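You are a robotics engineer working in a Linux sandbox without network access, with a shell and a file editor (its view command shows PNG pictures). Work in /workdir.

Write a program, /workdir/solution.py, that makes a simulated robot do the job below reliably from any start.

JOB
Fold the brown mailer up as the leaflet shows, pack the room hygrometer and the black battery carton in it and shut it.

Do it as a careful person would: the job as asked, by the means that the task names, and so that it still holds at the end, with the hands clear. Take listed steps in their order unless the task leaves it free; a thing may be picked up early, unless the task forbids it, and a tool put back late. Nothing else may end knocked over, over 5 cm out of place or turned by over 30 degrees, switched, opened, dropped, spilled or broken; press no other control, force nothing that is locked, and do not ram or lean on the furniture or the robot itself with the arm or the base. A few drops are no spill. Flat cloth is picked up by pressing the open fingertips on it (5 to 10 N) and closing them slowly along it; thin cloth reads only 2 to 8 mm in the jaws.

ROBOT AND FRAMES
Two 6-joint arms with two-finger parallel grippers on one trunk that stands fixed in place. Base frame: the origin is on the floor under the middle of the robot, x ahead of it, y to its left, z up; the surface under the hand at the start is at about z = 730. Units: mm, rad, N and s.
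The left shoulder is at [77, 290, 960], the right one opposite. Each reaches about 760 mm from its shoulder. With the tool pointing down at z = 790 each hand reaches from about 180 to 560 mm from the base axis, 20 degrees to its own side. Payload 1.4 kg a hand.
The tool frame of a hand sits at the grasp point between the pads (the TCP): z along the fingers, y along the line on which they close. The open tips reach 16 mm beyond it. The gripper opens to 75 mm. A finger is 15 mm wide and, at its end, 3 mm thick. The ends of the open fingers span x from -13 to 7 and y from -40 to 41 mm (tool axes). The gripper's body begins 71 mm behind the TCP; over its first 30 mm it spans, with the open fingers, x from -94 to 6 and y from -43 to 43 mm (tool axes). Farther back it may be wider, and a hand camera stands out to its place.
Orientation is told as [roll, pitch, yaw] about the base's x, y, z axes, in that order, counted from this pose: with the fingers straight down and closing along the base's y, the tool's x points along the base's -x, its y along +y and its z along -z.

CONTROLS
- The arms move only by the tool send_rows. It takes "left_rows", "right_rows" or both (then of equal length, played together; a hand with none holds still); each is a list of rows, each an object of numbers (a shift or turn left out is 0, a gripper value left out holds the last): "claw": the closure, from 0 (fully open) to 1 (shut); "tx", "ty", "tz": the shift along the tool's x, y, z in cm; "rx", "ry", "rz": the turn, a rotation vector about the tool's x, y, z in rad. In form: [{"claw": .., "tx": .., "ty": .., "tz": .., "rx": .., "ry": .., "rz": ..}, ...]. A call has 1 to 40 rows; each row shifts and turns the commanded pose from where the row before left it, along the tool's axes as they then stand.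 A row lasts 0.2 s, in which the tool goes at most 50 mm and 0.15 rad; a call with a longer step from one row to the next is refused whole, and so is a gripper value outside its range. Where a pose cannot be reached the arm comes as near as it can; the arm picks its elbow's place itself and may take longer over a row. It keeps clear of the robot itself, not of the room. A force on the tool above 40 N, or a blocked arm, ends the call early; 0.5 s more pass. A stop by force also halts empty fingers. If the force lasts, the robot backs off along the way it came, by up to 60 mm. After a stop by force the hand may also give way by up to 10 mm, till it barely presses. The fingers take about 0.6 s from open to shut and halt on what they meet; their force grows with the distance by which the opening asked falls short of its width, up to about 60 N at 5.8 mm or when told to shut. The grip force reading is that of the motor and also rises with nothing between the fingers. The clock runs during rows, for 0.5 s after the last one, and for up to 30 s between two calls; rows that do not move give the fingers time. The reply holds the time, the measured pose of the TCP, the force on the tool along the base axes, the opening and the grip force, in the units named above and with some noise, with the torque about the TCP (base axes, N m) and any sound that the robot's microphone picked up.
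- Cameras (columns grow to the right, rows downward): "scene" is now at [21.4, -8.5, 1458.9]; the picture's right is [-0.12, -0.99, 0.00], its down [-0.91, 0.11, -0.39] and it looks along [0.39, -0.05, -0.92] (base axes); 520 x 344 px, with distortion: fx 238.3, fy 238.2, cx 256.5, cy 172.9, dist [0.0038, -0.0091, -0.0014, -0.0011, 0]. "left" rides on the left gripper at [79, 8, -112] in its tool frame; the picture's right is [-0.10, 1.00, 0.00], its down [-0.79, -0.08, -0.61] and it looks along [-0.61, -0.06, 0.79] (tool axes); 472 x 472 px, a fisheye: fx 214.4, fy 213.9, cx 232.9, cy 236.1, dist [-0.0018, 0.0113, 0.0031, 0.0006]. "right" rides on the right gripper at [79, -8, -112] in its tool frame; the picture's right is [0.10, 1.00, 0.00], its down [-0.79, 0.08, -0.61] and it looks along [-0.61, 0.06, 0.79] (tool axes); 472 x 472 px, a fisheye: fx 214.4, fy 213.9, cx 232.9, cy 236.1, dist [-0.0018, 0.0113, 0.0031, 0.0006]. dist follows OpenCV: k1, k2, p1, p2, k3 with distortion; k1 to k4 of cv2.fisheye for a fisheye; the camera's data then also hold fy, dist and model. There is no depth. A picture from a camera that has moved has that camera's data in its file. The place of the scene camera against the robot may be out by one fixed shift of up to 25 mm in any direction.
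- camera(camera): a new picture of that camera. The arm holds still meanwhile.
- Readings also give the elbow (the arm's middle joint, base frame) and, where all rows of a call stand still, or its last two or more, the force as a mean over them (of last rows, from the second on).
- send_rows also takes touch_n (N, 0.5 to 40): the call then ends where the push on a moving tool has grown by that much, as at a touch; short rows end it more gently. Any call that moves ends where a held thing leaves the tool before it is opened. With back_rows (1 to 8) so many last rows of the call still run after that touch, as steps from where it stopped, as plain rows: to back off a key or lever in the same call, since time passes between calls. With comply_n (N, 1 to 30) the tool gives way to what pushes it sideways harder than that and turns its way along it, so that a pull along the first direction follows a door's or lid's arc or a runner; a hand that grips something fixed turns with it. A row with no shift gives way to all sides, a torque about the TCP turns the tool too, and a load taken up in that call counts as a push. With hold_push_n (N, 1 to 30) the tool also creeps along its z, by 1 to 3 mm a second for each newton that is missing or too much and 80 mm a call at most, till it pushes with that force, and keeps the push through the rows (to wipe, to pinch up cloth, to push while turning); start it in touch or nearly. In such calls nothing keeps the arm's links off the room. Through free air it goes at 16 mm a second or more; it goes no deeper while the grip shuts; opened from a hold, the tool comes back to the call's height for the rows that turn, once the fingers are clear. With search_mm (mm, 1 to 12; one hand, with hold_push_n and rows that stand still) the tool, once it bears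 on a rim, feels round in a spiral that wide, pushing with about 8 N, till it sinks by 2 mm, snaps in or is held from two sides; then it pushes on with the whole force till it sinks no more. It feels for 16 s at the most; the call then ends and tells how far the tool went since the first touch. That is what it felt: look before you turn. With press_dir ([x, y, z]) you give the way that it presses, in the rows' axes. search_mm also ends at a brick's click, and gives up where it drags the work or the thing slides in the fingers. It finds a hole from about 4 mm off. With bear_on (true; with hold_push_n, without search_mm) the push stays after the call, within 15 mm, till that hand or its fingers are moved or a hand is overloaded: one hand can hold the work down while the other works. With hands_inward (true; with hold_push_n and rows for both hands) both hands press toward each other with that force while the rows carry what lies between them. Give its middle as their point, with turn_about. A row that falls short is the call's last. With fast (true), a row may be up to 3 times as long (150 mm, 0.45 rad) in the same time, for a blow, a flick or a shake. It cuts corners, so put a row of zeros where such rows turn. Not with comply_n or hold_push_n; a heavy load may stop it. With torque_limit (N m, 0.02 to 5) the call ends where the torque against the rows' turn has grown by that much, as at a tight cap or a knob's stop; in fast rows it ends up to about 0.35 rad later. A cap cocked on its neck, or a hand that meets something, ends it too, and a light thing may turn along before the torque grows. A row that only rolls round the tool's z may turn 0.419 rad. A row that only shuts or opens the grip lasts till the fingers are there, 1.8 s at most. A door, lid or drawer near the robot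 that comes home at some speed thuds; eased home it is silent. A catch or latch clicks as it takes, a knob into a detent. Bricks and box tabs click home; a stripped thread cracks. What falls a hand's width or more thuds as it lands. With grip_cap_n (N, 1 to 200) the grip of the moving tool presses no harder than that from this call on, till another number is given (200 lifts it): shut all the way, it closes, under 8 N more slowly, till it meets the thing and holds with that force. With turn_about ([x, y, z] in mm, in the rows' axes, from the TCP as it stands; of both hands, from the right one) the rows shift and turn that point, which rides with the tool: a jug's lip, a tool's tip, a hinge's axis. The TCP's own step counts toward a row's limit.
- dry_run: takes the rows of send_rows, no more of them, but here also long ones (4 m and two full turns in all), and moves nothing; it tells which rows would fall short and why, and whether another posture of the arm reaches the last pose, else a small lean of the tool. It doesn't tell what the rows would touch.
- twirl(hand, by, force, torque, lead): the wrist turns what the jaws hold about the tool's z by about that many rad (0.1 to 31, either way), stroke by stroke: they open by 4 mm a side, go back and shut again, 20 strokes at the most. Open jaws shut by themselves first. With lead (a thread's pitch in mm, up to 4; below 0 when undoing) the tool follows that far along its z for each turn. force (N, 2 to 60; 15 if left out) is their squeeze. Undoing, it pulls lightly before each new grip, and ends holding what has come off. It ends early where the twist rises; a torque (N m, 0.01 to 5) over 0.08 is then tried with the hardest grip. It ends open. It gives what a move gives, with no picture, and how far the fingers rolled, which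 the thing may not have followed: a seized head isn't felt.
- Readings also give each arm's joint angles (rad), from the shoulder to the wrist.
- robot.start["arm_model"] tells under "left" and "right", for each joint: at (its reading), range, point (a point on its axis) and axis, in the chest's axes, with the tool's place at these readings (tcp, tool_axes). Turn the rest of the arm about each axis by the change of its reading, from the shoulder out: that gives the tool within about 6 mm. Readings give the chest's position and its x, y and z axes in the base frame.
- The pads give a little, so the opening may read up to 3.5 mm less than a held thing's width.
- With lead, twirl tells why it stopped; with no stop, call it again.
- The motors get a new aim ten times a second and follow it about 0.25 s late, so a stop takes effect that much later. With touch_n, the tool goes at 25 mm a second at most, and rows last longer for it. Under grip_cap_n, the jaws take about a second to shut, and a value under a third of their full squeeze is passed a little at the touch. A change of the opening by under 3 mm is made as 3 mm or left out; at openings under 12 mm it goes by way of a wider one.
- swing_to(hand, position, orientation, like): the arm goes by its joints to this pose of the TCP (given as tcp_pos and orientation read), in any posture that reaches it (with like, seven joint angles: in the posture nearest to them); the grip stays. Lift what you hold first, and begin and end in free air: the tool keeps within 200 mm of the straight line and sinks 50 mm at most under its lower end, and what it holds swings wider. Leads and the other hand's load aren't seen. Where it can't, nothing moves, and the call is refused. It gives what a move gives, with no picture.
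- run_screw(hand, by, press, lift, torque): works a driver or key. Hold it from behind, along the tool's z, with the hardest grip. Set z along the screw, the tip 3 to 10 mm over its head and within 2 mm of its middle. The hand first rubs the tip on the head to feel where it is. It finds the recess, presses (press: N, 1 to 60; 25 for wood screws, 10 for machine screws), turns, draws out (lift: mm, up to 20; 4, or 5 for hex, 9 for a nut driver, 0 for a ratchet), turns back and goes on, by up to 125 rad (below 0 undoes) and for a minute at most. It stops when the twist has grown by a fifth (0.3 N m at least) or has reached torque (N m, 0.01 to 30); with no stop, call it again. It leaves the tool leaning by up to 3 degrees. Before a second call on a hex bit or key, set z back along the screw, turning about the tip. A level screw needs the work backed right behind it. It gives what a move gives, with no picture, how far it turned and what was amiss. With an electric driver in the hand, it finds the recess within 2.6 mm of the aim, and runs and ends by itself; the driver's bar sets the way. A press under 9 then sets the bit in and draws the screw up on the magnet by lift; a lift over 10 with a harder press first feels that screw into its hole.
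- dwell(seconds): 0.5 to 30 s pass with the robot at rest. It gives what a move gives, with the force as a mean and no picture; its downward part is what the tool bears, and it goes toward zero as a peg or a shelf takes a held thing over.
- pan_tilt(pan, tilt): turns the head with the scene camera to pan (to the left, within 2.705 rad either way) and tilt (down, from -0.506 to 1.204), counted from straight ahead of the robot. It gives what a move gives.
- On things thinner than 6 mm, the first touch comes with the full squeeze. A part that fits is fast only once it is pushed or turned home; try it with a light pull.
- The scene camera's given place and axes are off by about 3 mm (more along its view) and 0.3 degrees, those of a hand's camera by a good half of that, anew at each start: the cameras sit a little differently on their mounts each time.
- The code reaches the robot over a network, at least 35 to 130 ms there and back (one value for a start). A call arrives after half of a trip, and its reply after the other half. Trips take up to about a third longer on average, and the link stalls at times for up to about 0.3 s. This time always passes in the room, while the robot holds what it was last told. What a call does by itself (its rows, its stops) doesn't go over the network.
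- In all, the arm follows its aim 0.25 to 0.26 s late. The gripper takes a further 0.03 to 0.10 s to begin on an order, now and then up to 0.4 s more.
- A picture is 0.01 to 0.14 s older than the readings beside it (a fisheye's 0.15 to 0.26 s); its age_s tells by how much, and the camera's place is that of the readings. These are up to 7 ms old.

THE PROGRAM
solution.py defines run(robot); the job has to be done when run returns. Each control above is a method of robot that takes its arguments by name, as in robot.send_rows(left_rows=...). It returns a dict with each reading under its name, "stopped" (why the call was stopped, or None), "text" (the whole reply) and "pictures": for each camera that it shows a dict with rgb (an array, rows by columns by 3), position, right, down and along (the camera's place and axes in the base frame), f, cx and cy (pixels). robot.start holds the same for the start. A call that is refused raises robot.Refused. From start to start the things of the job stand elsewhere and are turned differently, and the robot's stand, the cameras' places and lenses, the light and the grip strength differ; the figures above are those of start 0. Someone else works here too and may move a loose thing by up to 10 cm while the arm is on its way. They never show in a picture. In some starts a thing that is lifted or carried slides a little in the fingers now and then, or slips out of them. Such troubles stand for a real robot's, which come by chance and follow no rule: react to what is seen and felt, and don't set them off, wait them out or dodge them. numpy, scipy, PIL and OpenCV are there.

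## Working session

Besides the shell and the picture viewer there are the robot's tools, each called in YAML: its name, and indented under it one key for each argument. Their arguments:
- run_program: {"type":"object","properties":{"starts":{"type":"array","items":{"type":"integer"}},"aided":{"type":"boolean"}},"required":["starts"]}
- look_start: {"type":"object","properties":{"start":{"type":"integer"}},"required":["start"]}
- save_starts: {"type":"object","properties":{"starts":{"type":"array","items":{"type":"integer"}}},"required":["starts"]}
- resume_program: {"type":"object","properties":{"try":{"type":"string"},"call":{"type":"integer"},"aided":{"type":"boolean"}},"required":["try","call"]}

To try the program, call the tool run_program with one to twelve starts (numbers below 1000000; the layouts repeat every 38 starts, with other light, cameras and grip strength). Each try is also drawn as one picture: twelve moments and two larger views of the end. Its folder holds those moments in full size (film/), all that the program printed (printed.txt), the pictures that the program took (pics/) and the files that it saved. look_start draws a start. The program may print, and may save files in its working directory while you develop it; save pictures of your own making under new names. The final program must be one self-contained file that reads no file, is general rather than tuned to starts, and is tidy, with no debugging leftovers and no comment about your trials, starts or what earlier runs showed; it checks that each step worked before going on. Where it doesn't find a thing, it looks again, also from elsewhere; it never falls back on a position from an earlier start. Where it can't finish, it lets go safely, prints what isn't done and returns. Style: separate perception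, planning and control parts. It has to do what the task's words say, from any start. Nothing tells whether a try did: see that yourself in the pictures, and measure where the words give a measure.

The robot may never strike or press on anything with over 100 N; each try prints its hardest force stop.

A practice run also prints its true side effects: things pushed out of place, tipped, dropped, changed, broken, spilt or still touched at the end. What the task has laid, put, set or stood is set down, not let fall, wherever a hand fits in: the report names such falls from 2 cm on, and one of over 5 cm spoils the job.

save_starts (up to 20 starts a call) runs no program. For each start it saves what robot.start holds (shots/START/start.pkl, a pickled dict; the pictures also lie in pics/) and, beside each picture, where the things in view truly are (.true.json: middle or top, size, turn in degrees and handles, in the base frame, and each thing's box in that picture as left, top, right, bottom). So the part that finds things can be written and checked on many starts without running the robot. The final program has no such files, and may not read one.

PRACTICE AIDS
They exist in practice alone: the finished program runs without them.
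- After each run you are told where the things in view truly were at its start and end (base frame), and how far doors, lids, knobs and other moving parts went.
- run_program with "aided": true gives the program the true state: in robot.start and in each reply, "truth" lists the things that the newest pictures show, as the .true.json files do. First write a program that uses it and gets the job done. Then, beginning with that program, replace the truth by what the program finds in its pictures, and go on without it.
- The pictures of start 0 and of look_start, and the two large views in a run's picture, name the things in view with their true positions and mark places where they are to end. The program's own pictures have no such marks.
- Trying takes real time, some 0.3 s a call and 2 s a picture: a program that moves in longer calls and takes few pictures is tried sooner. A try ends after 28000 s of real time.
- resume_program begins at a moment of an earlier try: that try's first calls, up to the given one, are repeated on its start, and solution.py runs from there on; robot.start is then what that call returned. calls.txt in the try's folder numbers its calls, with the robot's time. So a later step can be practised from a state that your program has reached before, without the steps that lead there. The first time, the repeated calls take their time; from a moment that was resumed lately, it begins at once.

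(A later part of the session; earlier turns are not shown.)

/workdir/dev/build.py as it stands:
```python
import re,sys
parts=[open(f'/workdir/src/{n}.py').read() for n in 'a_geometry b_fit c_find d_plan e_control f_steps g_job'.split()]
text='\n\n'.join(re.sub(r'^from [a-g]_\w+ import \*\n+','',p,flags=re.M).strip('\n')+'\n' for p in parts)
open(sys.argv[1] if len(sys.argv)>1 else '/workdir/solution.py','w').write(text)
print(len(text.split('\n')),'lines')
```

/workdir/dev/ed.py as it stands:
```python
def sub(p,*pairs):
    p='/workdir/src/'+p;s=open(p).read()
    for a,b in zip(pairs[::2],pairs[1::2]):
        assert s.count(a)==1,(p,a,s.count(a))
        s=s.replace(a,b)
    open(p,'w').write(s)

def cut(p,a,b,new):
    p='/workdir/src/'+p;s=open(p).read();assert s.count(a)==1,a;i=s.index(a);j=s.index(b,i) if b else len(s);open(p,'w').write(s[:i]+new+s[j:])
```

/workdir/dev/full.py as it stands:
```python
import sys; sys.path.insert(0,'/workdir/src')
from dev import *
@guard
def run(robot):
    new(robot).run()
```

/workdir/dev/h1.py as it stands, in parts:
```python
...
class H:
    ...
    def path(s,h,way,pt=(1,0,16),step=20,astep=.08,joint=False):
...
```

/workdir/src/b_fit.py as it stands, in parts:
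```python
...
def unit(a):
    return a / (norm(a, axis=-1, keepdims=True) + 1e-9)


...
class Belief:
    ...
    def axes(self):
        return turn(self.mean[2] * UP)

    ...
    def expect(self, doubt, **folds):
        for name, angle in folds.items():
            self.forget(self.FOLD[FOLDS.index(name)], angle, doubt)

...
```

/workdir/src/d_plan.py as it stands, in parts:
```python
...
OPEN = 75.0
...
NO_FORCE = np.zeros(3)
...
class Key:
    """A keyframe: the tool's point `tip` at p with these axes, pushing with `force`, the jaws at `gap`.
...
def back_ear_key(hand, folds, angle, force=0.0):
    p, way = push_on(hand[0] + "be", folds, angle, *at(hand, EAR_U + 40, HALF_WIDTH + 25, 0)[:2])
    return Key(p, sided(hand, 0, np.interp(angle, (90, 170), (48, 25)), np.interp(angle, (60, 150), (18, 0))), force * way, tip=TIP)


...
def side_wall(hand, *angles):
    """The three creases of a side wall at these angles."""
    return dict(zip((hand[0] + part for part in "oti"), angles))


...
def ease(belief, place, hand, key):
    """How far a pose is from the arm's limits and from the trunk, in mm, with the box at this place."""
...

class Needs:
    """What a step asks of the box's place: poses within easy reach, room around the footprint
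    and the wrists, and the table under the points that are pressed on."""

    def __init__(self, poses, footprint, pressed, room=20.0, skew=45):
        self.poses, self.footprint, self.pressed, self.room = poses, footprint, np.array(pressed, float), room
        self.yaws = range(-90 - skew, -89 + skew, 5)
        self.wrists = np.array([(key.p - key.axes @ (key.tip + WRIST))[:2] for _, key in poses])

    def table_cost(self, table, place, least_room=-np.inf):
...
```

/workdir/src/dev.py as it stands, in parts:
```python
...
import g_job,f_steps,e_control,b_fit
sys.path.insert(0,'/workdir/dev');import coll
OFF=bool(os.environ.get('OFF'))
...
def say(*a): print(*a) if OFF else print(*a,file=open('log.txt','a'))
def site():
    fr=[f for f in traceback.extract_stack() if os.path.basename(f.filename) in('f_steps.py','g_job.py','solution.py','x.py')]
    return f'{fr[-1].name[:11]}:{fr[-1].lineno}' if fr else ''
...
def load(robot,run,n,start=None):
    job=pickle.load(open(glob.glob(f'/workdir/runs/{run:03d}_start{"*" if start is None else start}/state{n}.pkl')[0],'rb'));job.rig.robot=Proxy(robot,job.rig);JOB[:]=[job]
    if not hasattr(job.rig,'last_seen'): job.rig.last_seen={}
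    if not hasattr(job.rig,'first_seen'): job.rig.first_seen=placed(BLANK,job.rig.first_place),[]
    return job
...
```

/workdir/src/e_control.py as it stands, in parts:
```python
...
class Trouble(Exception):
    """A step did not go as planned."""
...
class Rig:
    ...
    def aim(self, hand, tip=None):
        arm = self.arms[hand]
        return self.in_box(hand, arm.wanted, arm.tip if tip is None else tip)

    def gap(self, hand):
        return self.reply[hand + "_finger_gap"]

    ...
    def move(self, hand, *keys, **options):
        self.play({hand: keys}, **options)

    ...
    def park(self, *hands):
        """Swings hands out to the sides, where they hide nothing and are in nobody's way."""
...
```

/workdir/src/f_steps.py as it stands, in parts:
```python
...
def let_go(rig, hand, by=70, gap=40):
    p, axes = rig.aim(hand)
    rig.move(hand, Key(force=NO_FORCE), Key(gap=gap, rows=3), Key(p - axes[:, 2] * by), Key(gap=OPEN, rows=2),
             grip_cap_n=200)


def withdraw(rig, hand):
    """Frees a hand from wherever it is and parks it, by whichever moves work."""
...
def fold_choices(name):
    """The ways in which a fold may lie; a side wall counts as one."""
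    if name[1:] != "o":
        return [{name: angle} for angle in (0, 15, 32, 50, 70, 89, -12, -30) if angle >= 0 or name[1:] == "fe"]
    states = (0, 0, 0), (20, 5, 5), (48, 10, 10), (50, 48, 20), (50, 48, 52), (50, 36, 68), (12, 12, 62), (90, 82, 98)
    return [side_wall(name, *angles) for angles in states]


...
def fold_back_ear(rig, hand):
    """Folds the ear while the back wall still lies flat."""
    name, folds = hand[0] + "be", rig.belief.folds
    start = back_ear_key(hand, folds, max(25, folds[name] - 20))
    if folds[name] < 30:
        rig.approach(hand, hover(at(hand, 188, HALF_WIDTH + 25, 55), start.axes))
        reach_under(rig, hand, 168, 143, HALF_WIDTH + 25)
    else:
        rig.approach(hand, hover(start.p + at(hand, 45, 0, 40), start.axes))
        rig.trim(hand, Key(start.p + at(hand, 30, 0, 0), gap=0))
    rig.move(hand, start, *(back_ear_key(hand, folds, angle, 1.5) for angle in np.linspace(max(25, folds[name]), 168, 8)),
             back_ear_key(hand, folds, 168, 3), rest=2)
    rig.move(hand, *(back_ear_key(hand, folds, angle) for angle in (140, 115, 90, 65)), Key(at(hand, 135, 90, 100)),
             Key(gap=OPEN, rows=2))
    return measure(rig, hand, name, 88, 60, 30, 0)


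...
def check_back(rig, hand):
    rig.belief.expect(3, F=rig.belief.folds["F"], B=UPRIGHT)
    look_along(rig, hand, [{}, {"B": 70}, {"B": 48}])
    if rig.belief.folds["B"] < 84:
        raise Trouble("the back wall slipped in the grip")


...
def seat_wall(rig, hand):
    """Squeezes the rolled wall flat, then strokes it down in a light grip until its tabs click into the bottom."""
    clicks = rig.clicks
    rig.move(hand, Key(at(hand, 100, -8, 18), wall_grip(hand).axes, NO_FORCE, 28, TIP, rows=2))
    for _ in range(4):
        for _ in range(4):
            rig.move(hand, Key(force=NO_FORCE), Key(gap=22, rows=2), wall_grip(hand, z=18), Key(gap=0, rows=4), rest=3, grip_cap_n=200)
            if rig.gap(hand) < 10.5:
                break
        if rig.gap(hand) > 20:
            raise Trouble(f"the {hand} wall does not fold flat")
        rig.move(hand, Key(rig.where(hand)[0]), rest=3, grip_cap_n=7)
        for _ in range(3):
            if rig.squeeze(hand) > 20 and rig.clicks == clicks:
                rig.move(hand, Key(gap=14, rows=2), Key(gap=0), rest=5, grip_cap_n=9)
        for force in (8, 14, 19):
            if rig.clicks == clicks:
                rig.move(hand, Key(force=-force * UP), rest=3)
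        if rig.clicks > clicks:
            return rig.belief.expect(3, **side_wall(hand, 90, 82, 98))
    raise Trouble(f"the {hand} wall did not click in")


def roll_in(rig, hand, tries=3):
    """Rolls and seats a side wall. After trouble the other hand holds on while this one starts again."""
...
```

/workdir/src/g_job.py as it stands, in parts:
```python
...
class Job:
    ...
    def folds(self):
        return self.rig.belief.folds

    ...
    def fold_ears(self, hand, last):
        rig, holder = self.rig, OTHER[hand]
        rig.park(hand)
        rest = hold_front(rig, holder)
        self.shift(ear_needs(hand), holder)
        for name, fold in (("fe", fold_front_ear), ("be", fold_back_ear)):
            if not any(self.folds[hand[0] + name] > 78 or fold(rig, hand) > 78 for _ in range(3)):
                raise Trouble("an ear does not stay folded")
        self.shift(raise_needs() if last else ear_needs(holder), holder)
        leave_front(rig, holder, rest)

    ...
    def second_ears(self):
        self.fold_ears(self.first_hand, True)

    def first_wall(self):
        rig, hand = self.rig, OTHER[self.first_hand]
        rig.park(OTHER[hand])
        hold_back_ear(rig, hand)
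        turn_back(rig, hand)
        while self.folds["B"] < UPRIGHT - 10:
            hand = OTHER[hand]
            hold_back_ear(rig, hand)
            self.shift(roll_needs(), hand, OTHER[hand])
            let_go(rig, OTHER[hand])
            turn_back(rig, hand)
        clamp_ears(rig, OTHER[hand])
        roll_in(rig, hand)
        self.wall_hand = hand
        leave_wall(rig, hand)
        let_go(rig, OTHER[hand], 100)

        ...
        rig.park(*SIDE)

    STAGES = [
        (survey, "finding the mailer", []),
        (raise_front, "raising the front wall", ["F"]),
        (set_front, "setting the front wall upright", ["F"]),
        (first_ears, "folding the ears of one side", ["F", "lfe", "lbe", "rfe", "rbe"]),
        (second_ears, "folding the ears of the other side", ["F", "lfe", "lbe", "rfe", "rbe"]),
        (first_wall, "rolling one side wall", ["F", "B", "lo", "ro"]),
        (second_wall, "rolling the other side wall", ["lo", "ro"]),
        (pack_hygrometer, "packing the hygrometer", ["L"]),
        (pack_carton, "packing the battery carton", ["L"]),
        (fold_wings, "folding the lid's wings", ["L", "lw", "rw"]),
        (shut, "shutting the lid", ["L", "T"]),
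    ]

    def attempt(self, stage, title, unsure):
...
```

```bash
cd /workdir && python3 - <<'EOF'
import sys; sys.path.insert(0,'/workdir/dev')
from ed import sub,cut
sub('f_steps.py',
'''    p, axes = rig.aim(hand)
    rig.move(hand, Key(force=NO_FORCE), Key(gap=gap, rows=3), Key(p - axes[:, 2] * by), Key(gap=OPEN, rows=2),
             grip_cap_n=200)
''','''    away = retreat_key(rig.belief, hand, *rig.aim(hand), rig.arms[hand].tip, by)
    rig.move(hand, Key(force=NO_FORCE), Key(gap=gap, rows=3), away, Key(gap=OPEN, rows=2), grip_cap_n=200)
''',
'(12, 12, 62), (90, 82, 98)','(12, 12, 62), (5, 92, 2), (90, 82, 98)',
'back_ear_key(hand, folds, 168, 3), rest=2)','back_ear_key(hand, folds, 168, 6), rest=2)',
'''        if rig.gap(hand) > 20:
            raise Trouble(f"the {hand} wall does not fold flat")
''','''        if not 5.5 < rig.gap(hand) < 20:
            raise Trouble(f"the {hand} wall is not folded over the ears")
''')
sub('d_plan.py',
'''class Needs:
''','''def retreat_key(belief, hand, p, axes, tip, by):
    """The end of a retreat from card between the jaws: back along the fingers, or more steeply along
    the card where the trunk or the arm's reach is in the way."""
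    upward = UP - axes[:, 1] * axes[2, 1]
    keys = [Key(p + by * unit(steep * upward - axes[:, 2]), axes, tip=tip) for steep in (0, 0.3, 0.7, 1.5)]
    return max(keys, key=lambda key: min(3, ease(belief, belief.place, hand, key)))


class Needs:
''')
sub('g_job.py',
'''        for name, fold in (("fe", fold_front_ear), ("be", fold_back_ear)):
            if not any(self.folds[hand[0] + name] > 78 or fold(rig, hand) > 78 for _ in range(3)):
                raise Trouble("an ear does not stay folded")
''','''        for name, fold in ((hand[0] + "fe", fold_front_ear), (hand[0] + "be", fold_back_ear)):
            for _ in range(3):
                if self.folds[name] < 83:
                    fold(rig, hand)
            if self.folds[name] < 78:
                raise Trouble("an ear does not stay folded")
''',
'''        rig, hand = self.rig, OTHER[self.first_hand]
        rig.park(OTHER[hand])
''','''        rig, hand = self.rig, OTHER[self.first_hand]
        if self.wall_hand:
            return
        rig.park(OTHER[hand])
''',
'"rolling one side wall", ["F", "B", "lo", "ro"]','"rolling one side wall", ["F", "B"]')
EOF
grep -n "def unit" -A3 src/*.py; grep -h 'seat_wall' runs/11[4-8]*/log.txt | grep -o ' g[0-9]*/[2-6][0-9]' | cut -d/ -f1 | sort | uniq -c
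cat > solution.py <<'EOF'
import sys; sys.path.insert(0,'/workdir/src')
from dev import *
@guard
def run(robot):
    job=load(robot,125,261,3007); rig=job.rig; hand='left'
    rig.belief.expect(5,**side_wall('right',0,0,0))
    try: seat_wall(rig,hand)
    except Trouble as t:
        say('!!',t)
        withdraw(rig, hand)
        rig.belief.expect(9, **{name: 0.57 * rig.belief.folds[name] for name in side_wall(hand, 0, 0, 0)})
        check_back(rig, hand)
        roll_in(rig, hand, 2)
EOF
```

```text
src/b_fit.py:137:def unit(a):
src/b_fit.py-138-    return a / (norm(a, axis=-1, keepdims=True) + 1e-9)
src/b_fit.py-139-
src/b_fit.py-140-
      1  g13
      4  g14
      5  g15
      5  g16
      8  g17
     15  g18
      1  g19
     11  g2
     19  g8
    135  g9
```

resume_program:
  try: "125_start3007"
  call: 261
  aided: true

```text
start 3007: the program ran to its end; ended at 549 s after 27 calls; force stops 0; side effects: pk box is still touched; pk box right front ear is still touched; pk box right back ear is still touched; pk box left side is still touched; pk box left inner is still touched; picture: runs/127_start3007/film.png
truly, at the start (base frame, mm): brown mailer middle [383.0, 107.0, 731.0], turned -93.0 degrees; room hygrometer middle [391.0, 439.0, 740.0], turned -163.0 degrees; brown mailer inside top [387.0, 106.0, 733.0], turned -93.0 degrees; black battery carton middle [382.0, -193.0, 738.0], turned -78.0 degrees; brown mailer right wall top middle [374.0, -68.0, 731.0], turned to 0.0 degrees (shut 90.0, open 0.0); brown mailer left wall top middle [392.0, 281.0, 731.0], turned to 0.0 degrees (shut 90.0, open 0.0); brown mailer left inner wall middle [394.0, 315.0, 731.0], turned to 0.0 degrees (shut 90.0, open 0.0); brown mailer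 right inner wall middle [372.0, -102.0, 731.0], turned to 0.0 degrees (shut 90.0, open 0.0); brown mailer right outer wall middle [375.0, -33.0, 731.0], turned to 0.0 degrees (shut 90.0, open 0.0); brown mailer left outer wall middle [391.0, 246.0, 731.0], turned to 0.0 degrees (shut 90.0, open 0.0); brown mailer right front ear middle [279.0, -23.0, 731.0], turned to -0.0 degrees (shut 90.0, open 0.0); brown mailer left front ear middle [294.0, 246.0, 731.0], turned to -0.0 degrees (shut 90.0, open 0.0); brown mailer left back ear middle [487.0, 236.0, 731.0], turned to 0.0 degrees (shut 90.0, open 0.0); brown mailer right back ear middle [472.0, -33.0, 731.0], turned to 0.0 degrees (shut 90.0, open 0.0); brown mailer front wall middle [285.0, 112.0, 731.0], turned to 0.0 degrees (shut 90.0, open 0.0); brown mailer back wall middle [481.0, 101.0, 731.0], turned to -0.0 degrees (shut 90.0, open 0.0)
truly, at the end (base frame, mm): brown mailer middle [350.0, 115.0, 732.0], turned -90.0 degrees; room hygrometer middle [391.0, 439.0, 740.0], turned -163.0 degrees; brown mailer inside top [354.0, 115.0, 733.0], turned -90.0 degrees; black battery carton middle [382.0, -193.0, 738.0], turned -78.0 degrees; brown mailer left inner wall middle [351.0, 217.0, 765.0], turned to 100.2 degrees (shut 90.0, open 0.0); brown mailer left outer wall middle [351.0, 224.0, 763.0], turned to 89.7 degrees (shut 90.0, open 0.0); brown mailer left front ear middle [312.0, 221.0, 764.0], turned to 89.6 degrees (shut 90.0, open 0.0); brown mailer left wall top middle [351.0, 221.0, 795.0], turned to 80.2 degrees (shut 90.0, open 0.0); brown mailer right front ear middle [311.0, 12.0, 764.0], turned to 93.3 degrees (shut 90.0, open 0.0); brown mailer right outer wall middle [350.0, -25.0,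 732.0], turned to 0.7 degrees (shut 90.0, open 0.0); brown mailer right back ear middle [387.0, 12.0, 762.0], turned to 92.9 degrees (shut 90.0, open 0.0); brown mailer left back ear middle [388.0, 220.0, 763.0], turned to 89.6 degrees (shut 90.0, open 0.0); brown mailer right wall top middle [350.0, -59.0, 732.0], turned to 0.1 degrees (shut 90.0, open 0.0); brown mailer right inner wall middle [350.0, -94.0, 733.0], turned to 0.0 degrees (shut 90.0, open 0.0); brown mailer front wall middle [282.0, 116.0, 763.0], turned to 86.0 degrees (shut 90.0, open 0.0); brown mailer back wall middle [418.0, 115.0, 763.0], turned to 88.6 degrees (shut 90.0, open 0.0)
truly, parts that move: brown mailer right wall top turns from 90 (shut) to 0 (open) degrees: 0 at the start, 0 to 0.1 on the way, 0.1 at the end; brown mailer left wall top turns from 90 (shut) to 0 (open) degrees: 0 at the start, 0 to 157.4 on the way, 80.2 at the end; brown mailer left inner wall turns from 90 (shut) to 0 (open) degrees: 0 at the start, 0 to 103.2 on the way, 100.2 at the end; brown mailer right inner wall turns from 90 (shut) to 0 (open) degrees: 0 at the start, 0 to 0 on the way, 0 at the end; brown mailer right outer wall turns from 90 (shut) to 0 (open) degrees: 0 at the start, 0 to 8.1 on the way, 0.7 at the end; brown mailer left outer wall turns from 90 (shut) to 0 (open) degrees: 0 at the start, -0.3 to 90.4 on the way, 89.7 at the end; brown mailer right front ear turns from 90 (shut) to 0 (open) degrees: -0 at the start, -0 to 93.5 on the way, 93.3 at the end; brown mailer left front ear turns from 90 (shut) to 0 (open) degrees: -0 at the start, -0 to 104.2 on the way, 89.6 at the end
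```

```bash
cd /workdir && cut -c1-190 runs/127_start3007/log.txt | head -70
```

```text
262 seat_wall:406 l -94,-5,21 e6,3,3 F-1,-2,1 g28 box1,4,1,y0 lfe=102 li=9  
263 seat_wall:409 l -95,-5,21 e10,3,3 r1,-1,-3 F3,2,1 g3/60 box0,4,2,y0 lbe=101 lfe=100 lo=0  
!! the left wall is not folded over the ears
264 let_go:25 l -101,-28,76 e3,1,2 F-1,1,-3 g75 box0,4,2,y0 lbe=81 lfe=91 li=0 lo=6 lt=94  
265 rise:40 l -101,-28,112 e3,1,2 F-1,0,-1 g75 box0,4,1,y0   
266 <lambda>:43 l -358,-86,238 e1,-2,-2 F3,-1,-1 g75 box0,4,2,y0   
267 <lambda>:43 l -355,-83,231 e4,1,-9 F-1,0,1 g75 box0,4,2,y0   
268 look_along:308 l -161,-22,118 e-1,-2,-2 F0,0,2 g75 box0,4,2,y0   
269 LOOK l q0.72 c2 n34 s27,8,-1 tip -161,-24,118 box0,4,2,y0  ro~0(1)/0.0 rt~0(0)/0.0 ri~0(0)/0.0 lbe~96(81) lo~59(6)/0.2 lt~54(94)/0.0 li~48(0)/0.6
== mark 269   roll_wall 346,119,-91 t514
270 watch_wall:351 l -261,-8,54 e-1,-1,-1 F1,-1,1 g75 box0,4,2,y0   
271 LOOK l q0.67 c2 n34 s2,-3,-7,-2,0 tip -260,-8,54 box0,4,2,y0  ro~0(1)/0.0 rt~0(0)/0.0 ri~0(0)/0.0 lbe~96(81) lt~90(94)/0.0 li~3(0)/0.7
272 reach_under:231 l -219,-10,44 e1,-2,-1 F-2,1,0 g0/44 box0,4,2,y0   
273 reach_under:233 l -222,-9,22 e3,-1,0 F1,-1,2 g0/44 box0,4,2,y0   
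274 reach_under:234 r 106,3,6 e0,1,3 F-2,1,4 g2/60 box2,4,17,y0,t8 ro=8  
275 reach_under:235 l -149,-12,9 e1,-4,-2 F-2,1,-1 g0/44 box2,4,17,y0,t8   
276 reach_under:236 r 103,2,3 e-2,0,1 F4,-3,14 g2/60 box0,6,6,y0,t3 lo=22 ro=3  
277 lift_outer_:344 l -108,-14,42 e3,-6,-2 F-5,1,-3 g0/44 box0,5,4,y0,t1 lbe=90 lo=90 lt=92 ro=1  
278 lift_outer_:345 l -201,-8,25 e-1,0,0 F2,-1,1 g0/44 box0,5,2,y0 lbe=85 lo=45  
279 watch_wall:351 l -261,-6,55 e-1,2,0 F2,-1,1 g75 box0,5,2,y0   
280 LOOK l q0.66 c1 n25 tip -261,-5,56 box0,5,2,y0  ro~0(1)/0.0 rt~0(0)/0.0 ri~0(0)/0.0 lbe~96(85) lo~46(45)/0.6 lt~89(92)/0.0 li~4(0)/0.6
281 come_behind:356 l -150,-14,25 e1,-6,-3 F-3,2,-2 g75 box0,5,2,y0   
282 roll_bent_w:379 l -108,-12,50 e2,-4,-2 F-5,1,-1 g75 box1,5,2,y0 lbe=90 lo=90  
283 roll_bent_w:382 l -104,-12,41 e5,-4,0 F-3,3,0 g48 box4,4,1,y1 lt=96 rfe=93  
284 roll_bent_w:382 l -103,-12,34 e6,-4,1 F-3,-1,7 g37/3 box4,4,1,y1 li=27 lt=100  
285 roll_bent_w:382 l -101,-11,30 e8,-3,5 F-7,-6,17 g21/17 box4,4,1,y1 li=59  
== mark 285   seat_wall 346,119,-91 t543
286 seat_wall:406 l -92,-10,19 e8,-2,1 F1,-3,3 g28 box4,4,1,y1   
287 seat_wall:409 l -100,-10,20 e4,-2,2 F3,2,1 g9/60 box4,4,1,y1 li=103 lt=77  
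288 seat_wall:414 l -99,-10,20 e1,0,0 F0,3,-2 g9/9 box4,4,2,y1 li=100 lt=80  ['heard: click, click']
END 288 rt=0 lt=80 li=100 ri=0 ro=1 lo=90 rfe=93 lfe=90 lbe=90 rbe=93 F=86 B=89 lw=1 L=-1 rw=1 T=0
```

```bash
cd /workdir && cat > solution.py <<'EOF'
import sys; sys.path.insert(0,'/workdir/src')
from dev import *
@guard
def run(robot):
    job=load(robot,125,165,3007); job.first_wall()
EOF
```

```text
(no output)
```

resume_program:
  try: "125_start3007"
  call: 165
  aided: true

```text
start 3007: the program ran to its end; ended at 407 s after 51 calls; force stops 0; side effects: none; picture: runs/128_start3007/film.png
truly, at the start (base frame, mm): brown mailer middle [383.0, 107.0, 731.0], turned -93.0 degrees; room hygrometer middle [391.0, 439.0, 740.0], turned -163.0 degrees; brown mailer inside top [387.0, 106.0, 733.0], turned -93.0 degrees; black battery carton middle [382.0, -193.0, 738.0], turned -78.0 degrees; brown mailer right wall top middle [374.0, -68.0, 731.0], turned to 0.0 degrees (shut 90.0, open 0.0); brown mailer left wall top middle [392.0, 281.0, 731.0], turned to 0.0 degrees (shut 90.0, open 0.0); brown mailer left inner wall middle [394.0, 315.0, 731.0], turned to 0.0 degrees (shut 90.0, open 0.0); brown mailer right inner wall middle [372.0, -102.0, 731.0], turned to 0.0 degrees (shut 90.0, open 0.0); brown mailer right outer wall middle [375.0, -33.0, 731.0], turned to 0.0 degrees (shut 90.0, open 0.0); brown mailer left outer wall middle [391.0, 246.0, 731.0], turned to 0.0 degrees (shut 90.0, open 0.0); brown mailer right front ear middle [279.0, -23.0, 731.0], turned to -0.0 degrees (shut 90.0, open 0.0); brown mailer left front ear middle [294.0, 246.0, 731.0], turned to -0.0 degrees (shut 90.0, open 0.0); brown mailer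 left back ear middle [487.0, 236.0, 731.0], turned to 0.0 degrees (shut 90.0, open 0.0); brown mailer right back ear middle [472.0, -33.0, 731.0], turned to 0.0 degrees (shut 90.0, open 0.0); brown mailer front wall middle [285.0, 112.0, 731.0], turned to 0.0 degrees (shut 90.0, open 0.0); brown mailer back wall middle [481.0, 101.0, 731.0], turned to -0.0 degrees (shut 90.0, open 0.0)
truly, at the end (base frame, mm): brown mailer middle [340.0, 116.0, 731.0], turned -91.0 degrees; room hygrometer middle [391.0, 439.0, 740.0], turned -163.0 degrees; brown mailer inside top [344.0, 116.0, 733.0], turned -91.0 degrees; black battery carton middle [382.0, -193.0, 738.0], turned -78.0 degrees; brown mailer left wall top middle [342.0, 221.0, 795.0], turned to 81.8 degrees (shut 90.0, open 0.0); brown mailer right front ear middle [301.0, 12.0, 763.0], turned to 91.3 degrees (shut 90.0, open 0.0); brown mailer left lid wing middle [413.0, 235.0, 861.0], turned to 1.3 degrees (shut 90.0, open 0.0); brown mailer left inner wall middle [342.0, 217.0, 764.0], turned to 97.5 degrees (shut 90.0, open 0.0); brown mailer left outer wall middle [342.0, 224.0, 763.0], turned to 89.6 degrees (shut 90.0, open 0.0); brown mailer left front ear middle [304.0, 221.0, 763.0], turned to 89.6 degrees (shut 90.0, open 0.0); brown mailer right back ear middle [376.0, 10.0, 762.0], turned to 90.4 degrees (shut 90.0, open 0.0); brown mailer right lid wing middle [409.0, -6.0, 861.0], turned to 1.3 degrees (shut 90.0, open 0.0); brown mailer right outer wall middle [338.0, -24.0, 732.0], turned to 0.7 degrees (shut 90.0, open 0.0); brown mailer front wall middle [273.0, 117.0, 763.0], turned to 87.5 degrees (shut 90.0, open 0.0); brown mailer lid middle [411.0, 114.0, 859.0], turned to -1.2 degrees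 (shut 90.0, open 0.0); brown mailer right wall top middle [337.0, -59.0, 732.0], turned to 0.0 degrees (shut 90.0, open 0.0)
truly, parts that move: brown mailer right wall top turns from 90 (shut) to 0 (open) degrees: 0 at the start, 0 to 0 on the way, 0 at the end; brown mailer left wall top turns from 90 (shut) to 0 (open) degrees: 0 at the start, 0 to 98.8 on the way, 81.8 at the end; brown mailer left inner wall turns from 90 (shut) to 0 (open) degrees: 0 at the start, 0 to 109 on the way, 97.5 at the end; brown mailer right inner wall turns from 90 (shut) to 0 (open) degrees: 0 at the start, 0 to 0 on the way, 0 at the end; brown mailer right outer wall turns from 90 (shut) to 0 (open) degrees: 0 at the start, 0 to 8.3 on the way, 0.7 at the end; brown mailer left outer wall turns from 90 (shut) to 0 (open) degrees: 0 at the start, 0 to 90.4 on the way, 89.6 at the end; brown mailer right front ear turns from 90 (shut) to 0 (open) degrees: -0 at the start, -6.8 to 172 on the way, 91.3 at the end; brown mailer left front ear turns from 90 (shut) to 0 (open) degrees: -0 at the start, -22.1 to 172 on the way, 89.6 at the end
```

```bash
cd /workdir && cut -c1-170 runs/128_start3007/log.txt | sed -n '11,18p;30,70p'; cat > solution.py <<'EOF'
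import sys; sys.path.insert(0,'/workdir/src')
from dev import *
@guard
def run(robot):
    job=load(robot,125,165,3007); job.second_ears()
EOF
```

```text
176 grip:18 l -102,50,49 e3,0,1 F-2,-3,0 g2/60 box-1,-1,2,y-2 lbe=93  
177 hold_back_e:281 l -102,51,47 e3,1,0 F0,1,12 g2/60 box-1,-1,1,y-2   
   better_plac:20 place 350,120,-90 cost 0+0 here 342,115,-90 0+4 edge 216
178 let_go:25 r 99,-1,98 e-3,2,1 F-3,2,-1 g75 box-1,-2,2,y-2 rbe=90 CLEAR 2,77,65 
179 turn_back:296 l -101,24,28 e4,-1,1 r0,-3,2 F-2,1,8 g2/60 box-1,-2,1,y-2 B=88  
== mark 179   clamp_ears 342,115,-90 t329
180 look_along:308 r 162,-21,117 e1,-2,-3 F1,-3,0 g75 box-1,-2,1,y-2  CLEAR 3,71,73 
181 LOOK r q0.61 c2 n84 tip 160,-15,117 box-2,1,1,y-0  B~89(88) lbe~92(93)
192 watch_wall:351 l -261,-10,54 e0,-2,-2 F3,-2,1 g75 box1,1,1,y-0   
193 LOOK l q0.57 c2 n64 tip -260,-10,54 box1,1,1,y-0  lbe~95(81)
194 reach_under:231 l -264,-8,46 e1,0,1 F3,-1,1 g0/43 box1,1,1,y-0   
195 reach_under:233 l -268,-9,22 e2,-1,0 F2,-1,3 g0/43 box1,1,1,y-0   
196 reach_under:234 r 108,1,5 e2,-1,1 F-2,1,4 g2/61 box2,1,15,y-0,t7 rbe=91 rfe=91 ro=7  
197 reach_under:235 l -217,-10,9 e-2,-2,-2 F-3,2,-2 g0/42 box4,2,15,y-0,t7   
198 reach_under:236 r 108,-1,2 e2,-3,0 F4,-3,12 g2/60 box3,2,1,y-0 li=6 lo=12 lt=6 ro=1  
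199 roll_flat_w:367 r 107,0,3 e2,-2,0 F7,-3,13 g2/60 box2,3,1,y-0   
200 roll_flat_w:371 l -184,-7,89 e-3,1,-4 F-4,2,-2 g10 box2,3,1,y-0 li=14 lo=27 lt=35  
201 roll_flat_w:371 l -77,-15,115 e6,-7,2 F-1,1,2 g67 box2,3,1,y-0 lbe=90 li=8 lo=90 lt=27  
202 roll_flat_w:371 l -56,-14,71 e-1,-6,-5 F-2,0,4 g73 box2,3,1,y-0 li=12 lt=74  
203 roll_flat_w:371 l -57,-14,47 e-1,-6,-2 F-1,0,1 g63 box2,3,1,y-0 li=14 lt=99  
204 roll_flat_w:371 l -68,-10,30 e2,-2,2 F1,1,-1 g42 box2,3,1,y-0 li=40  
205 roll_flat_w:371 l -86,-9,21 e6,-1,4 F-4,-4,6 g23/45 box2,3,1,y-0 li=65 lt=97  
206 roll_flat_w:373 r 108,1,3 e2,-1,0 F-1,1,9 g2/60 box2,3,1,y-0 li=67 lt=95  
== mark 206   seat_wall 339,117,-92 t379
207 seat_wall:406 l -94,-9,21 e6,-1,3 F0,-1,2 g29 box2,3,1,y-0 li=60 lt=98  
208 seat_wall:409 l -102,-9,22 e3,-1,4 F0,-1,-1 g14 box2,3,2,y-0 li=109 lt=70  ['stopped in row 6 (left hand): the held thing left the tool; ']
209 seat_wall:409 l -103,-9,22 e2,-1,4 F1,1,2 g9/32 r 107,1,3 e2,-1,1 F0,-1,9 g2/60 box2,3,1,y-0 li=105 lt=75  
210 seat_wall:414 l -102,-9,22 e1,0,0 F-1,0,-3 g9/33 box2,3,2,y-0   
211 seat_wall:417 l -102,-9,22 e1,0,0 F-1,1,0 g9/13 box2,3,2,y-0 li=102 lt=78  
212 seat_wall:420 l -102,-11,20 e1,-2,-1 F0,1,10 g9/14 box2,3,1,y-0  CLEAR 2,86,50 
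213 seat_wall:420 l -103,-12,15 e0,-3,-7 F1,-2,12 g9/11 box2,3,1,y-0 li=99 lt=81 CLEAR -9,90,49 ['heard: click, click']
214 leave_wall:449 l -105,-8,111 e-1,0,1 F1,0,-2 g74 box1,1,1,y1   
215 LOOK l q0.78 c2 n41 tip -108,-6,111 box-1,1,1,y-0 
216 let_go:25 r 104,-36,99 e1,1,4 F1,0,-2 g75 box-1,1,1,y-0 F=88  
END 216 rt=0 lt=82 li=98 ri=0 ro=1 lo=90 rfe=91 lfe=90 lbe=90 rbe=90 F=88 B=89 lw=1 L=-1 rw=1 T=0
```

resume_program:
  try: "125_start3007"
  call: 165
  aided: true

```text
start 3007: the program ran to its end; ended at 322 s after 14 calls; force stops 0; side effects: none; picture: runs/129_start3007/film.png
truly, at the start (base frame, mm): brown mailer middle [383.0, 107.0, 731.0], turned -93.0 degrees; room hygrometer middle [391.0, 439.0, 740.0], turned -163.0 degrees; brown mailer inside top [387.0, 106.0, 733.0], turned -93.0 degrees; black battery carton middle [382.0, -193.0, 738.0], turned -78.0 degrees; brown mailer right wall top middle [374.0, -68.0, 731.0], turned to 0.0 degrees (shut 90.0, open 0.0); brown mailer left wall top middle [392.0, 281.0, 731.0], turned to 0.0 degrees (shut 90.0, open 0.0); brown mailer left inner wall middle [394.0, 315.0, 731.0], turned to 0.0 degrees (shut 90.0, open 0.0); brown mailer right inner wall middle [372.0, -102.0, 731.0], turned to 0.0 degrees (shut 90.0, open 0.0); brown mailer right outer wall middle [375.0, -33.0, 731.0], turned to 0.0 degrees (shut 90.0, open 0.0); brown mailer left outer wall middle [391.0, 246.0, 731.0], turned to 0.0 degrees (shut 90.0, open 0.0); brown mailer right front ear middle [279.0, -23.0, 731.0], turned to -0.0 degrees (shut 90.0, open 0.0); brown mailer left front ear middle [294.0, 246.0, 731.0], turned to -0.0 degrees (shut 90.0, open 0.0); brown mailer left back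 ear middle [487.0, 236.0, 731.0], turned to 0.0 degrees (shut 90.0, open 0.0); brown mailer right back ear middle [472.0, -33.0, 731.0], turned to 0.0 degrees (shut 90.0, open 0.0); brown mailer front wall middle [285.0, 112.0, 731.0], turned to 0.0 degrees (shut 90.0, open 0.0); brown mailer back wall middle [481.0, 101.0, 731.0], turned to -0.0 degrees (shut 90.0, open 0.0)
truly, at the end (base frame, mm): brown mailer middle [341.0, 116.0, 732.0], turned -91.0 degrees; room hygrometer middle [391.0, 439.0, 740.0], turned -163.0 degrees; brown mailer inside top [345.0, 116.0, 733.0], turned -91.0 degrees; black battery carton middle [382.0, -193.0, 738.0], turned -78.0 degrees; brown mailer right front ear middle [301.0, 12.0, 764.0], turned to 91.1 degrees (shut 90.0, open 0.0); brown mailer left back ear middle [438.0, 220.0, 761.0], turned to 90.1 degrees (shut 90.0, open 0.0); brown mailer front wall middle [272.0, 117.0, 763.0], turned to 86.4 degrees (shut 90.0, open 0.0); brown mailer left outer wall middle [342.0, 256.0, 732.0], turned to 0.6 degrees (shut 90.0, open 0.0); brown mailer right outer wall middle [339.0, -24.0, 732.0], turned to 0.6 degrees (shut 90.0, open 0.0); brown mailer left wall top middle [342.0, 291.0, 732.0], turned to 0.7 degrees (shut 90.0, open 0.0); brown mailer left lid wing middle [538.0, 235.0, 732.0], turned to 1.3 degrees (shut 90.0, open 0.0); brown mailer left front ear middle [303.0, 221.0, 764.0], turned to 91.2 degrees (shut 90.0, open 0.0); brown mailer left inner wall middle [343.0, 325.0, 733.0], turned to 0.3 degrees (shut 90.0, open 0.0); brown mailer right wall top middle [339.0, -59.0, 732.0], turned to -0.0 degrees (shut 90.0, open 0.0); brown mailer back wall middle [439.0, 115.0, 732.0], turned to -0.0 degrees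 (shut 90.0, open 0.0); brown mailer right back ear middle [436.0, 10.0, 761.0], turned to 90.1 degrees (shut 90.0, open 0.0)
truly, parts that move: brown mailer right wall top turns from 90 (shut) to 0 (open) degrees: 0 at the start, 0 to 0 on the way, -0 at the end; brown mailer left wall top turns from 90 (shut) to 0 (open) degrees: 0 at the start, 0 to 0.7 on the way, 0.7 at the end; brown mailer left inner wall turns from 90 (shut) to 0 (open) degrees: 0 at the start, 0 to 0.3 on the way, 0.3 at the end; brown mailer right inner wall turns from 90 (shut) to 0 (open) degrees: 0 at the start, 0 to 0 on the way, -0 at the end; brown mailer right outer wall turns from 90 (shut) to 0 (open) degrees: 0 at the start, 0 to 0.7 on the way, 0.6 at the end; brown mailer left outer wall turns from 90 (shut) to 0 (open) degrees: 0 at the start, 0 to 0.6 on the way, 0.6 at the end; brown mailer right front ear turns from 90 (shut) to 0 (open) degrees: -0 at the start, -0 to 91.2 on the way, 91.1 at the end; brown mailer left front ear turns from 90 (shut) to 0 (open) degrees: -0 at the start, -0 to 91.2 on the way, 91.2 at the end
```

```bash
cd /workdir && cut -c1-170 runs/129_start3007/log.txt; cp sol_122.py solution.py
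```

```text
166 fold_ears:87 l -360,-73,239 e2,-2,-1 F2,-2,-1 g75 box1,1,2,y-1   
167 hold_front:179 r 73,-70,93 e1,-2,-2 F2,-3,-1 g75 box1,1,2,y-1   
168 LOOK r q0.61 c2 n108 tip 74,-73,93 box1,-1,2,y-0 
169 hold_front:180 r 73,-69,27 e1,-1,-1 F0,-1,2 g60 box1,-1,2,y-0   
170 hold_front:181 r 72,-67,27 e0,0,-1 F2,-3,1 g2/60 box1,0,2,y-0 F=89  
171 hold_front:183 r 74,-67,26 e2,-1,-2 F-1,-2,11 g2/60 box1,1,2,y-0   
   better_plac:20 place 350,120,-90 cost 0+0 here 340,117,-91 0+2 edge 216
172 fold_back_e:260 l -174,88,70 e0,-3,-4 F-2,0,1 g75 box1,1,2,y-0   
173 LOOK l q0.62 c2 n116 tip -174,85,71 box1,-2,2,y-1  F~91(90)
174 fold_back_e:261 l -159,91,35 e-1,0,1 F-1,1,2 g0/44 box1,-2,2,y-1   
175 fold_back_e:262 l -64,88,6 e3,-4,-8 F0,1,3 g0/43 box1,-2,1,y-1 lbe=172  
176 fold_back_e:264 l -135,92,102 e0,2,2 F1,0,-1 g75 box1,-2,2,y-1 lbe=90  
177 LOOK l q0.63 c2 n104 s60,48,47,50 tip -133,94,101 box2,-2,2,y-1  lbe~89(90)/0.7
   better_plac:20 place 330,120,-90 cost 0+0 here 343,118,-90 0+4 edge 216
178 leave_front:191 r 71,-70,99 e-1,1,1 F1,0,-1 g75 box2,-2,2,y-1 F=86  
179 LOOK r q0.62 c0 n112 s64,63,65 tip 69,-68,100 box1,0,2,y-1  F~85(86)/0.7
END 179 rt=-0 lt=1 li=0 ri=-0 ro=1 lo=1 rfe=91 lfe=91 lbe=90 rbe=90 F=86 B=-0 lw=1 L=0 rw=1 T=-0
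```

```bash
cd /workdir && python3 dev/build.py sol_130.py && cp dev/full.py solution.py
```

```text
2354 lines
```

run_program:
  starts: [4064,4065,4033,4029,4036,4039,4042,4045,4048,4051,4054,4057]
  aided: true

```text
start 4064: the program ran to its end; ended at 807 s after 443 calls; force stops 0; side effects: none; picture: runs/130_start4064/film.png
truly, at the start (base frame, mm): brown mailer middle [454.0, 24.0, 731.0], turned -136.0 degrees; room hygrometer middle [491.0, 297.0, 740.0], turned -106.0 degrees; brown mailer inside top [457.0, 21.0, 733.0], turned -136.0 degrees; black battery carton middle [458.0, -345.0, 738.0], turned 143.0 degrees; brown mailer front wall middle [386.0, 95.0, 731.0], turned to 0.0 degrees (shut 90.0, open 0.0); brown mailer right inner wall middle [304.0, -121.0, 731.0], turned to 0.0 degrees (shut 90.0, open 0.0); brown mailer right wall top middle [328.0, -97.0, 731.0], turned to 0.0 degrees (shut 90.0, open 0.0); brown mailer right back ear middle [424.0, -139.0, 731.0], turned to 0.0 degrees (shut 90.0, open 0.0); brown mailer right outer wall middle [353.0, -73.0, 731.0], turned to 0.0 degrees (shut 90.0, open 0.0); brown mailer left front ear middle [484.0, 187.0, 731.0], turned to -0.0 degrees (shut 90.0, open 0.0); brown mailer right lid wing middle [503.0, -201.0, 731.0], turned to 0.0 degrees (shut 90.0, open 0.0); brown mailer right front ear middle [290.0, 0.0, 731.0], turned to -0.0 degrees (shut 90.0, open 0.0); brown mailer left outer wall middle [555.0, 122.0, 731.0], turned to 0.0 degrees (shut 90.0, open 0.0); brown mailer left wall top middle [580.0, 146.0, 731.0], turned to 0.0 degrees (shut 90.0, open 0.0); brown mailer back wall middle [522.0, -46.0, 731.0], turned to -0.0 degrees (shut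 90.0, open 0.0); brown mailer left inner wall middle [604.0, 170.0, 731.0], turned to 0.0 degrees (shut 90.0, open 0.0)
truly, at the end (base frame, mm): brown mailer middle [400.0, 14.0, 731.0], turned -93.0 degrees; black battery carton middle [388.0, -30.0, 741.0], turned 176.0 degrees; spacer middle [534.0, 550.0, 743.0], turned -90.0 degrees; blue plug middle [524.0, -500.0, 736.0], turned 0.0 degrees; shield roof middle [545.0, 448.0, 738.0], turned -90.0 degrees; red plug middle [563.0, -528.0, 736.0], turned 0.0 degrees; spacer middle [578.0, 550.0, 743.0], turned -90.0 degrees; right peg strip middle [600.0, 550.0, 736.0], turned -90.0 degrees; shield base middle [565.0, 660.0, 787.0], turned -90.0 degrees; yellow plug middle [602.0, -500.0, 736.0], turned 0.0 degrees; thumb nut middle [618.0, 480.0, 737.0], turned -90.0 degrees; thumb nut middle [618.0, 420.0, 737.0], turned -90.0 degrees; brown mailer left wall top middle [405.0, 119.0, 795.0], turned to 81.1 degrees (shut 90.0, open 0.0); spacer middle [622.0, 550.0, 743.0], turned -90.0 degrees; brown mailer left front ear middle [368.0, 121.0, 762.0], turned to 89.6 degrees (shut 90.0, open 0.0); brown mailer left outer wall middle [405.0, 123.0, 763.0], turned to 89.6 degrees (shut 90.0, open 0.0)
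truly, parts that move: brown mailer front wall turns from 90 (shut) to 0 (open) degrees: 0 at the start, 0 to 146.9 on the way, 89.2 at the end; brown mailer right inner wall turns from 90 (shut) to 0 (open) degrees: 0 at the start, 0 to 106.8 on the way, 97.3 at the end; brown mailer right wall top turns from 90 (shut) to 0 (open) degrees: 0 at the start, 0 to 98.7 on the way, 82 at the end; brown mailer right back ear turns from 90 (shut) to 0 (open) degrees: 0 at the start, 0 to 172 on the way, 89.6 at the end; brown mailer right outer wall turns from 90 (shut) to 0 (open) degrees: 0 at the start, 0 to 90.4 on the way, 89.6 at the end; brown mailer left front ear turns from 90 (shut) to 0 (open) degrees: -0 at the start, -18.6 to 171.4 on the way, 89.6 at the end; brown mailer right lid wing turns from 90 (shut) to 0 (open) degrees: 0 at the start, 0 to 172 on the way, 93.6 at the end; brown mailer right front ear turns from 90 (shut) to 0 (open) degrees: -0 at the start, -23.3 to 172 on the way, 89.6 at the end

start 4065: the program ran to its end; ended at 754 s after 412 calls; force stops 1, the hardest at 40 N; side effects: none; picture: runs/130_start4065/film.png
truly, at the start (base frame, mm): brown mailer middle [362.0, 122.0, 731.0], turned -57.0 degrees; room hygrometer middle [358.0, 413.0, 740.0], turned 78.0 degrees; brown mailer inside top [365.0, 124.0, 733.0], turned -57.0 degrees; black battery carton middle [365.0, -259.0, 738.0], turned 132.0 degrees; brown mailer right front ear middle [353.0, -44.0, 731.0], turned to -0.0 degrees (shut 90.0, open 0.0); brown mailer front wall middle [280.0, 69.0, 731.0], turned to 0.0 degrees (shut 90.0, open 0.0); brown mailer left wall top middle [268.0, 269.0, 731.0], turned to 0.0 degrees (shut 90.0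, open 0.0); brown mailer left outer wall middle [287.0, 240.0, 731.0], turned to 0.0 degrees (shut 90.0, open 0.0); brown mailer left inner wall middle [249.0, 298.0, 731.0], turned to 0.0 degrees (shut 90.0, open 0.0); brown mailer right outer wall middle [437.0, 4.0, 731.0], turned to 0.0 degrees (shut 90.0, open 0.0); brown mailer left back ear middle [371.0, 287.0, 731.0], turned to 0.0 degrees (shut 90.0, open 0.0); brown mailer right wall top middle [456.0, -26.0, 731.0], turned to 0.0 degrees (shut 90.0, open 0.0); brown mailer left front ear middle [208.0, 183.0, 731.0], turned to -0.0 degrees (shut 90.0, open 0.0); brown mailer right inner wall middle [475.0, -55.0, 731.0], turned to 0.0 degrees (shut 90.0, open 0.0); brown mailer back wall middle [445.0, 174.0, 731.0], turned to -0.0 degrees (shut 90.0, open 0.0); brown mailer left lid wing middle [462.0, 329.0, 731.0], turned to 0.0 degrees (shut 90.0, open 0.0)
truly, at the end (base frame, mm): brown mailer middle [357.0, 74.0, 731.0], turned -95.0 degrees; blue plug middle [474.0, -400.0, 736.0], turned 0.0 degrees; shield roof middle [495.0, 548.0, 738.0], turned -90.0 degrees; red plug middle [513.0, -428.0, 736.0], turned 0.0 degrees; spacer middle [484.0, 650.0, 743.0], turned -90.0 degrees; brown mailer left wall top middle [365.0, 179.0, 795.0], turned to 82.6 degrees (shut 90.0, open 0.0); brown mailer left front ear middle [329.0, 181.0, 762.0], turned to 89.6 degrees (shut 90.0, open 0.0); brown mailer left outer wall middle [366.0, 182.0, 763.0], turned to 89.6 degrees (shut 90.0, open 0.0); yellow plug middle [552.0, -400.0, 736.0], turned 0.0 degrees; brown mailer left inner wall middle [365.0, 175.0, 764.0], turned to 96.7 degrees (shut 90.0, open 0.0); brown mailer left lid wing middle [365.0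, 170.0, 769.0], turned to 90.4 degrees (shut 90.0, open 0.0); thumb nut middle [568.0, 520.0, 737.0], turned -90.0 degrees; spacer middle [528.0, 650.0, 743.0], turned -90.0 degrees; thumb nut middle [568.0, 580.0, 737.0], turned -90.0 degrees; green plug middle [591.0, -430.0, 735.0], turned 0.0 degrees; right peg strip middle [550.0, 650.0, 736.0], turned -90.0 degrees
truly, parts that move: brown mailer right front ear turns from 90 (shut) to 0 (open) degrees: -0 at the start, -27.9 to 169.6 on the way, 89.6 at the end; brown mailer front wall turns from 90 (shut) to 0 (open) degrees: 0 at the start, 0 to 148.8 on the way, 89.2 at the end; brown mailer left wall top turns from 90 (shut) to 0 (open) degrees: 0 at the start, 0 to 98.8 on the way, 82.6 at the end; brown mailer left outer wall turns from 90 (shut) to 0 (open) degrees: 0 at the start, -0.1 to 90.4 on the way, 89.6 at the end; brown mailer left inner wall turns from 90 (shut) to 0 (open) degrees: 0 at the start, 0 to 109.4 on the way, 96.7 at the end; brown mailer right outer wall turns from 90 (shut) to 0 (open) degrees: 0 at the start, 0 to 90.4 on the way, 89.6 at the end; brown mailer left back ear turns from 90 (shut) to 0 (open) degrees: 0 at the start, 0 to 172 on the way, 89.6 at the end; brown mailer right wall top turns from 90 (shut) to 0 (open) degrees: 0 at the start, 0 to 97.9 on the way, 80.6 at the end

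start 4033: the program ran to its end; ended at 677 s after 355 calls; force stops 0; side effects: none; picture: runs/130_start4033/film.png
truly, at the start (base frame, mm): brown mailer middle [383.0, 107.0, 731.0], turned -93.0 degrees; room hygrometer middle [391.0, 439.0, 740.0], turned -163.0 degrees; brown mailer inside top [387.0, 107.0, 733.0], turned -93.0 degrees; black battery carton middle [382.0, -193.0, 738.0], turned -78.0 degrees; brown mailer right front ear middle [279.0, -23.0, 731.0], turned to -0.0 degrees (shut 90.0, open 0.0); brown mailer right outer wall middle [375.0, -33.0, 731.0], turned to 0.0 degrees (shut 90.0, open 0.0); brown mailer right wall top middle [374.0, -68.0, 731.0], turned to 0.0 degrees (shut 90.0, open 0.0); brown mailer left inner wall middle [394.0, 316.0, 731.0], turned to 0.0 degrees (shut 90.0, open 0.0); brown mailer left wall top middle [392.0, 281.0, 731.0], turned to 0.0 degrees (shut 90.0, open 0.0); brown mailer right inner wall middle [372.0, -102.0, 731.0], turned to 0.0 degrees (shut 90.0, open 0.0); brown mailer left outer wall middle [390.0, 247.0, 731.0], turned to 0.0 degrees (shut 90.0, open 0.0); brown mailer left front ear middle [294.0, 247.0, 731.0], turned to -0.0 degrees (shut 90.0, open 0.0); brown mailer front wall middle [285.0, 112.0, 731.0], turned to 0.0 degrees (shut 90.0, open 0.0); brown mailer left back ear middle [487.0, 236.0, 731.0], turned to 0.0 degrees (shut 90.0, open 0.0); brown mailer right back ear middle [472.0, -33.0, 731.0], turned to 0.0 degrees (shut 90.0, open 0.0); brown mailer back wall middle [481.0, 102.0, 731.0], turned to -0.0 degrees (shut 90.0, open 0.0)
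truly, at the end (base frame, mm): brown mailer middle [387.0, 58.0, 731.0], turned -93.0 degrees; blue plug middle [474.0, -350.0, 736.0], turned 0.0 degrees; shield roof middle [495.0, 598.0, 738.0], turned -90.0 degrees; red plug middle [513.0, -378.0, 736.0], turned 0.0 degrees; brown mailer left wall top middle [393.0, 163.0, 795.0], turned to 82.2 degrees (shut 90.0, open 0.0); spacer middle [484.0, 700.0, 743.0], turned -90.0 degrees; brown mailer left front ear middle [356.0, 165.0, 762.0], turned to 89.6 degrees (shut 90.0, open 0.0); thumb nut middle [568.0, 570.0, 737.0], turned -90.0 degrees; yellow plug middle [552.0, -350.0, 736.0], turned 0.0 degrees; brown mailer left outer wall middle [393.0, 167.0, 763.0], turned to 89.6 degrees (shut 90.0, open 0.0); brown mailer left inner wall middle [393.0, 160.0, 764.0], turned to 97.1 degrees (shut 90.0, open 0.0); brown mailer left lid wing middle [392.0, 155.0, 769.0], turned to 90.5 degrees (shut 90.0, open 0.0); thumb nut middle [568.0, 630.0, 737.0], turned -90.0 degrees; spacer middle [528.0, 700.0, 743.0], turned -90.0 degrees; green plug middle [591.0, -380.0, 735.0], turned 0.0 degrees; right peg strip middle [550.0, 700.0, 736.0], turned -90.0 degrees
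truly, parts that move: brown mailer right front ear turns from 90 (shut) to 0 (open) degrees: -0 at the start, -9.8 to 171.7 on the way, 89.6 at the end; brown mailer right outer wall turns from 90 (shut) to 0 (open) degrees: 0 at the start, 0 to 90.4 on the way, 89.6 at the end; brown mailer right wall top turns from 90 (shut) to 0 (open) degrees: 0 at the start, 0 to 99.5 on the way, 80.3 at the end; brown mailer left inner wall turns from 90 (shut) to 0 (open) degrees: 0 at the start, 0 to 108.6 on the way, 97.1 at the end; brown mailer left wall top turns from 90 (shut) to 0 (open) degrees: 0 at the start, -0.2 to 99.4 on the way, 82.2 at the end; brown mailer right inner wall turns from 90 (shut) to 0 (open) degrees: 0 at the start, 0 to 108 on the way, 99 at the end; brown mailer left outer wall turns from 90 (shut) to 0 (open) degrees: 0 at the start, -2.1 to 90.4 on the way, 89.6 at the end; brown mailer left front ear turns from 90 (shut) to 0 (open) degrees: -0 at the start, -27.4 to 172 on the way, 89.6 at the end

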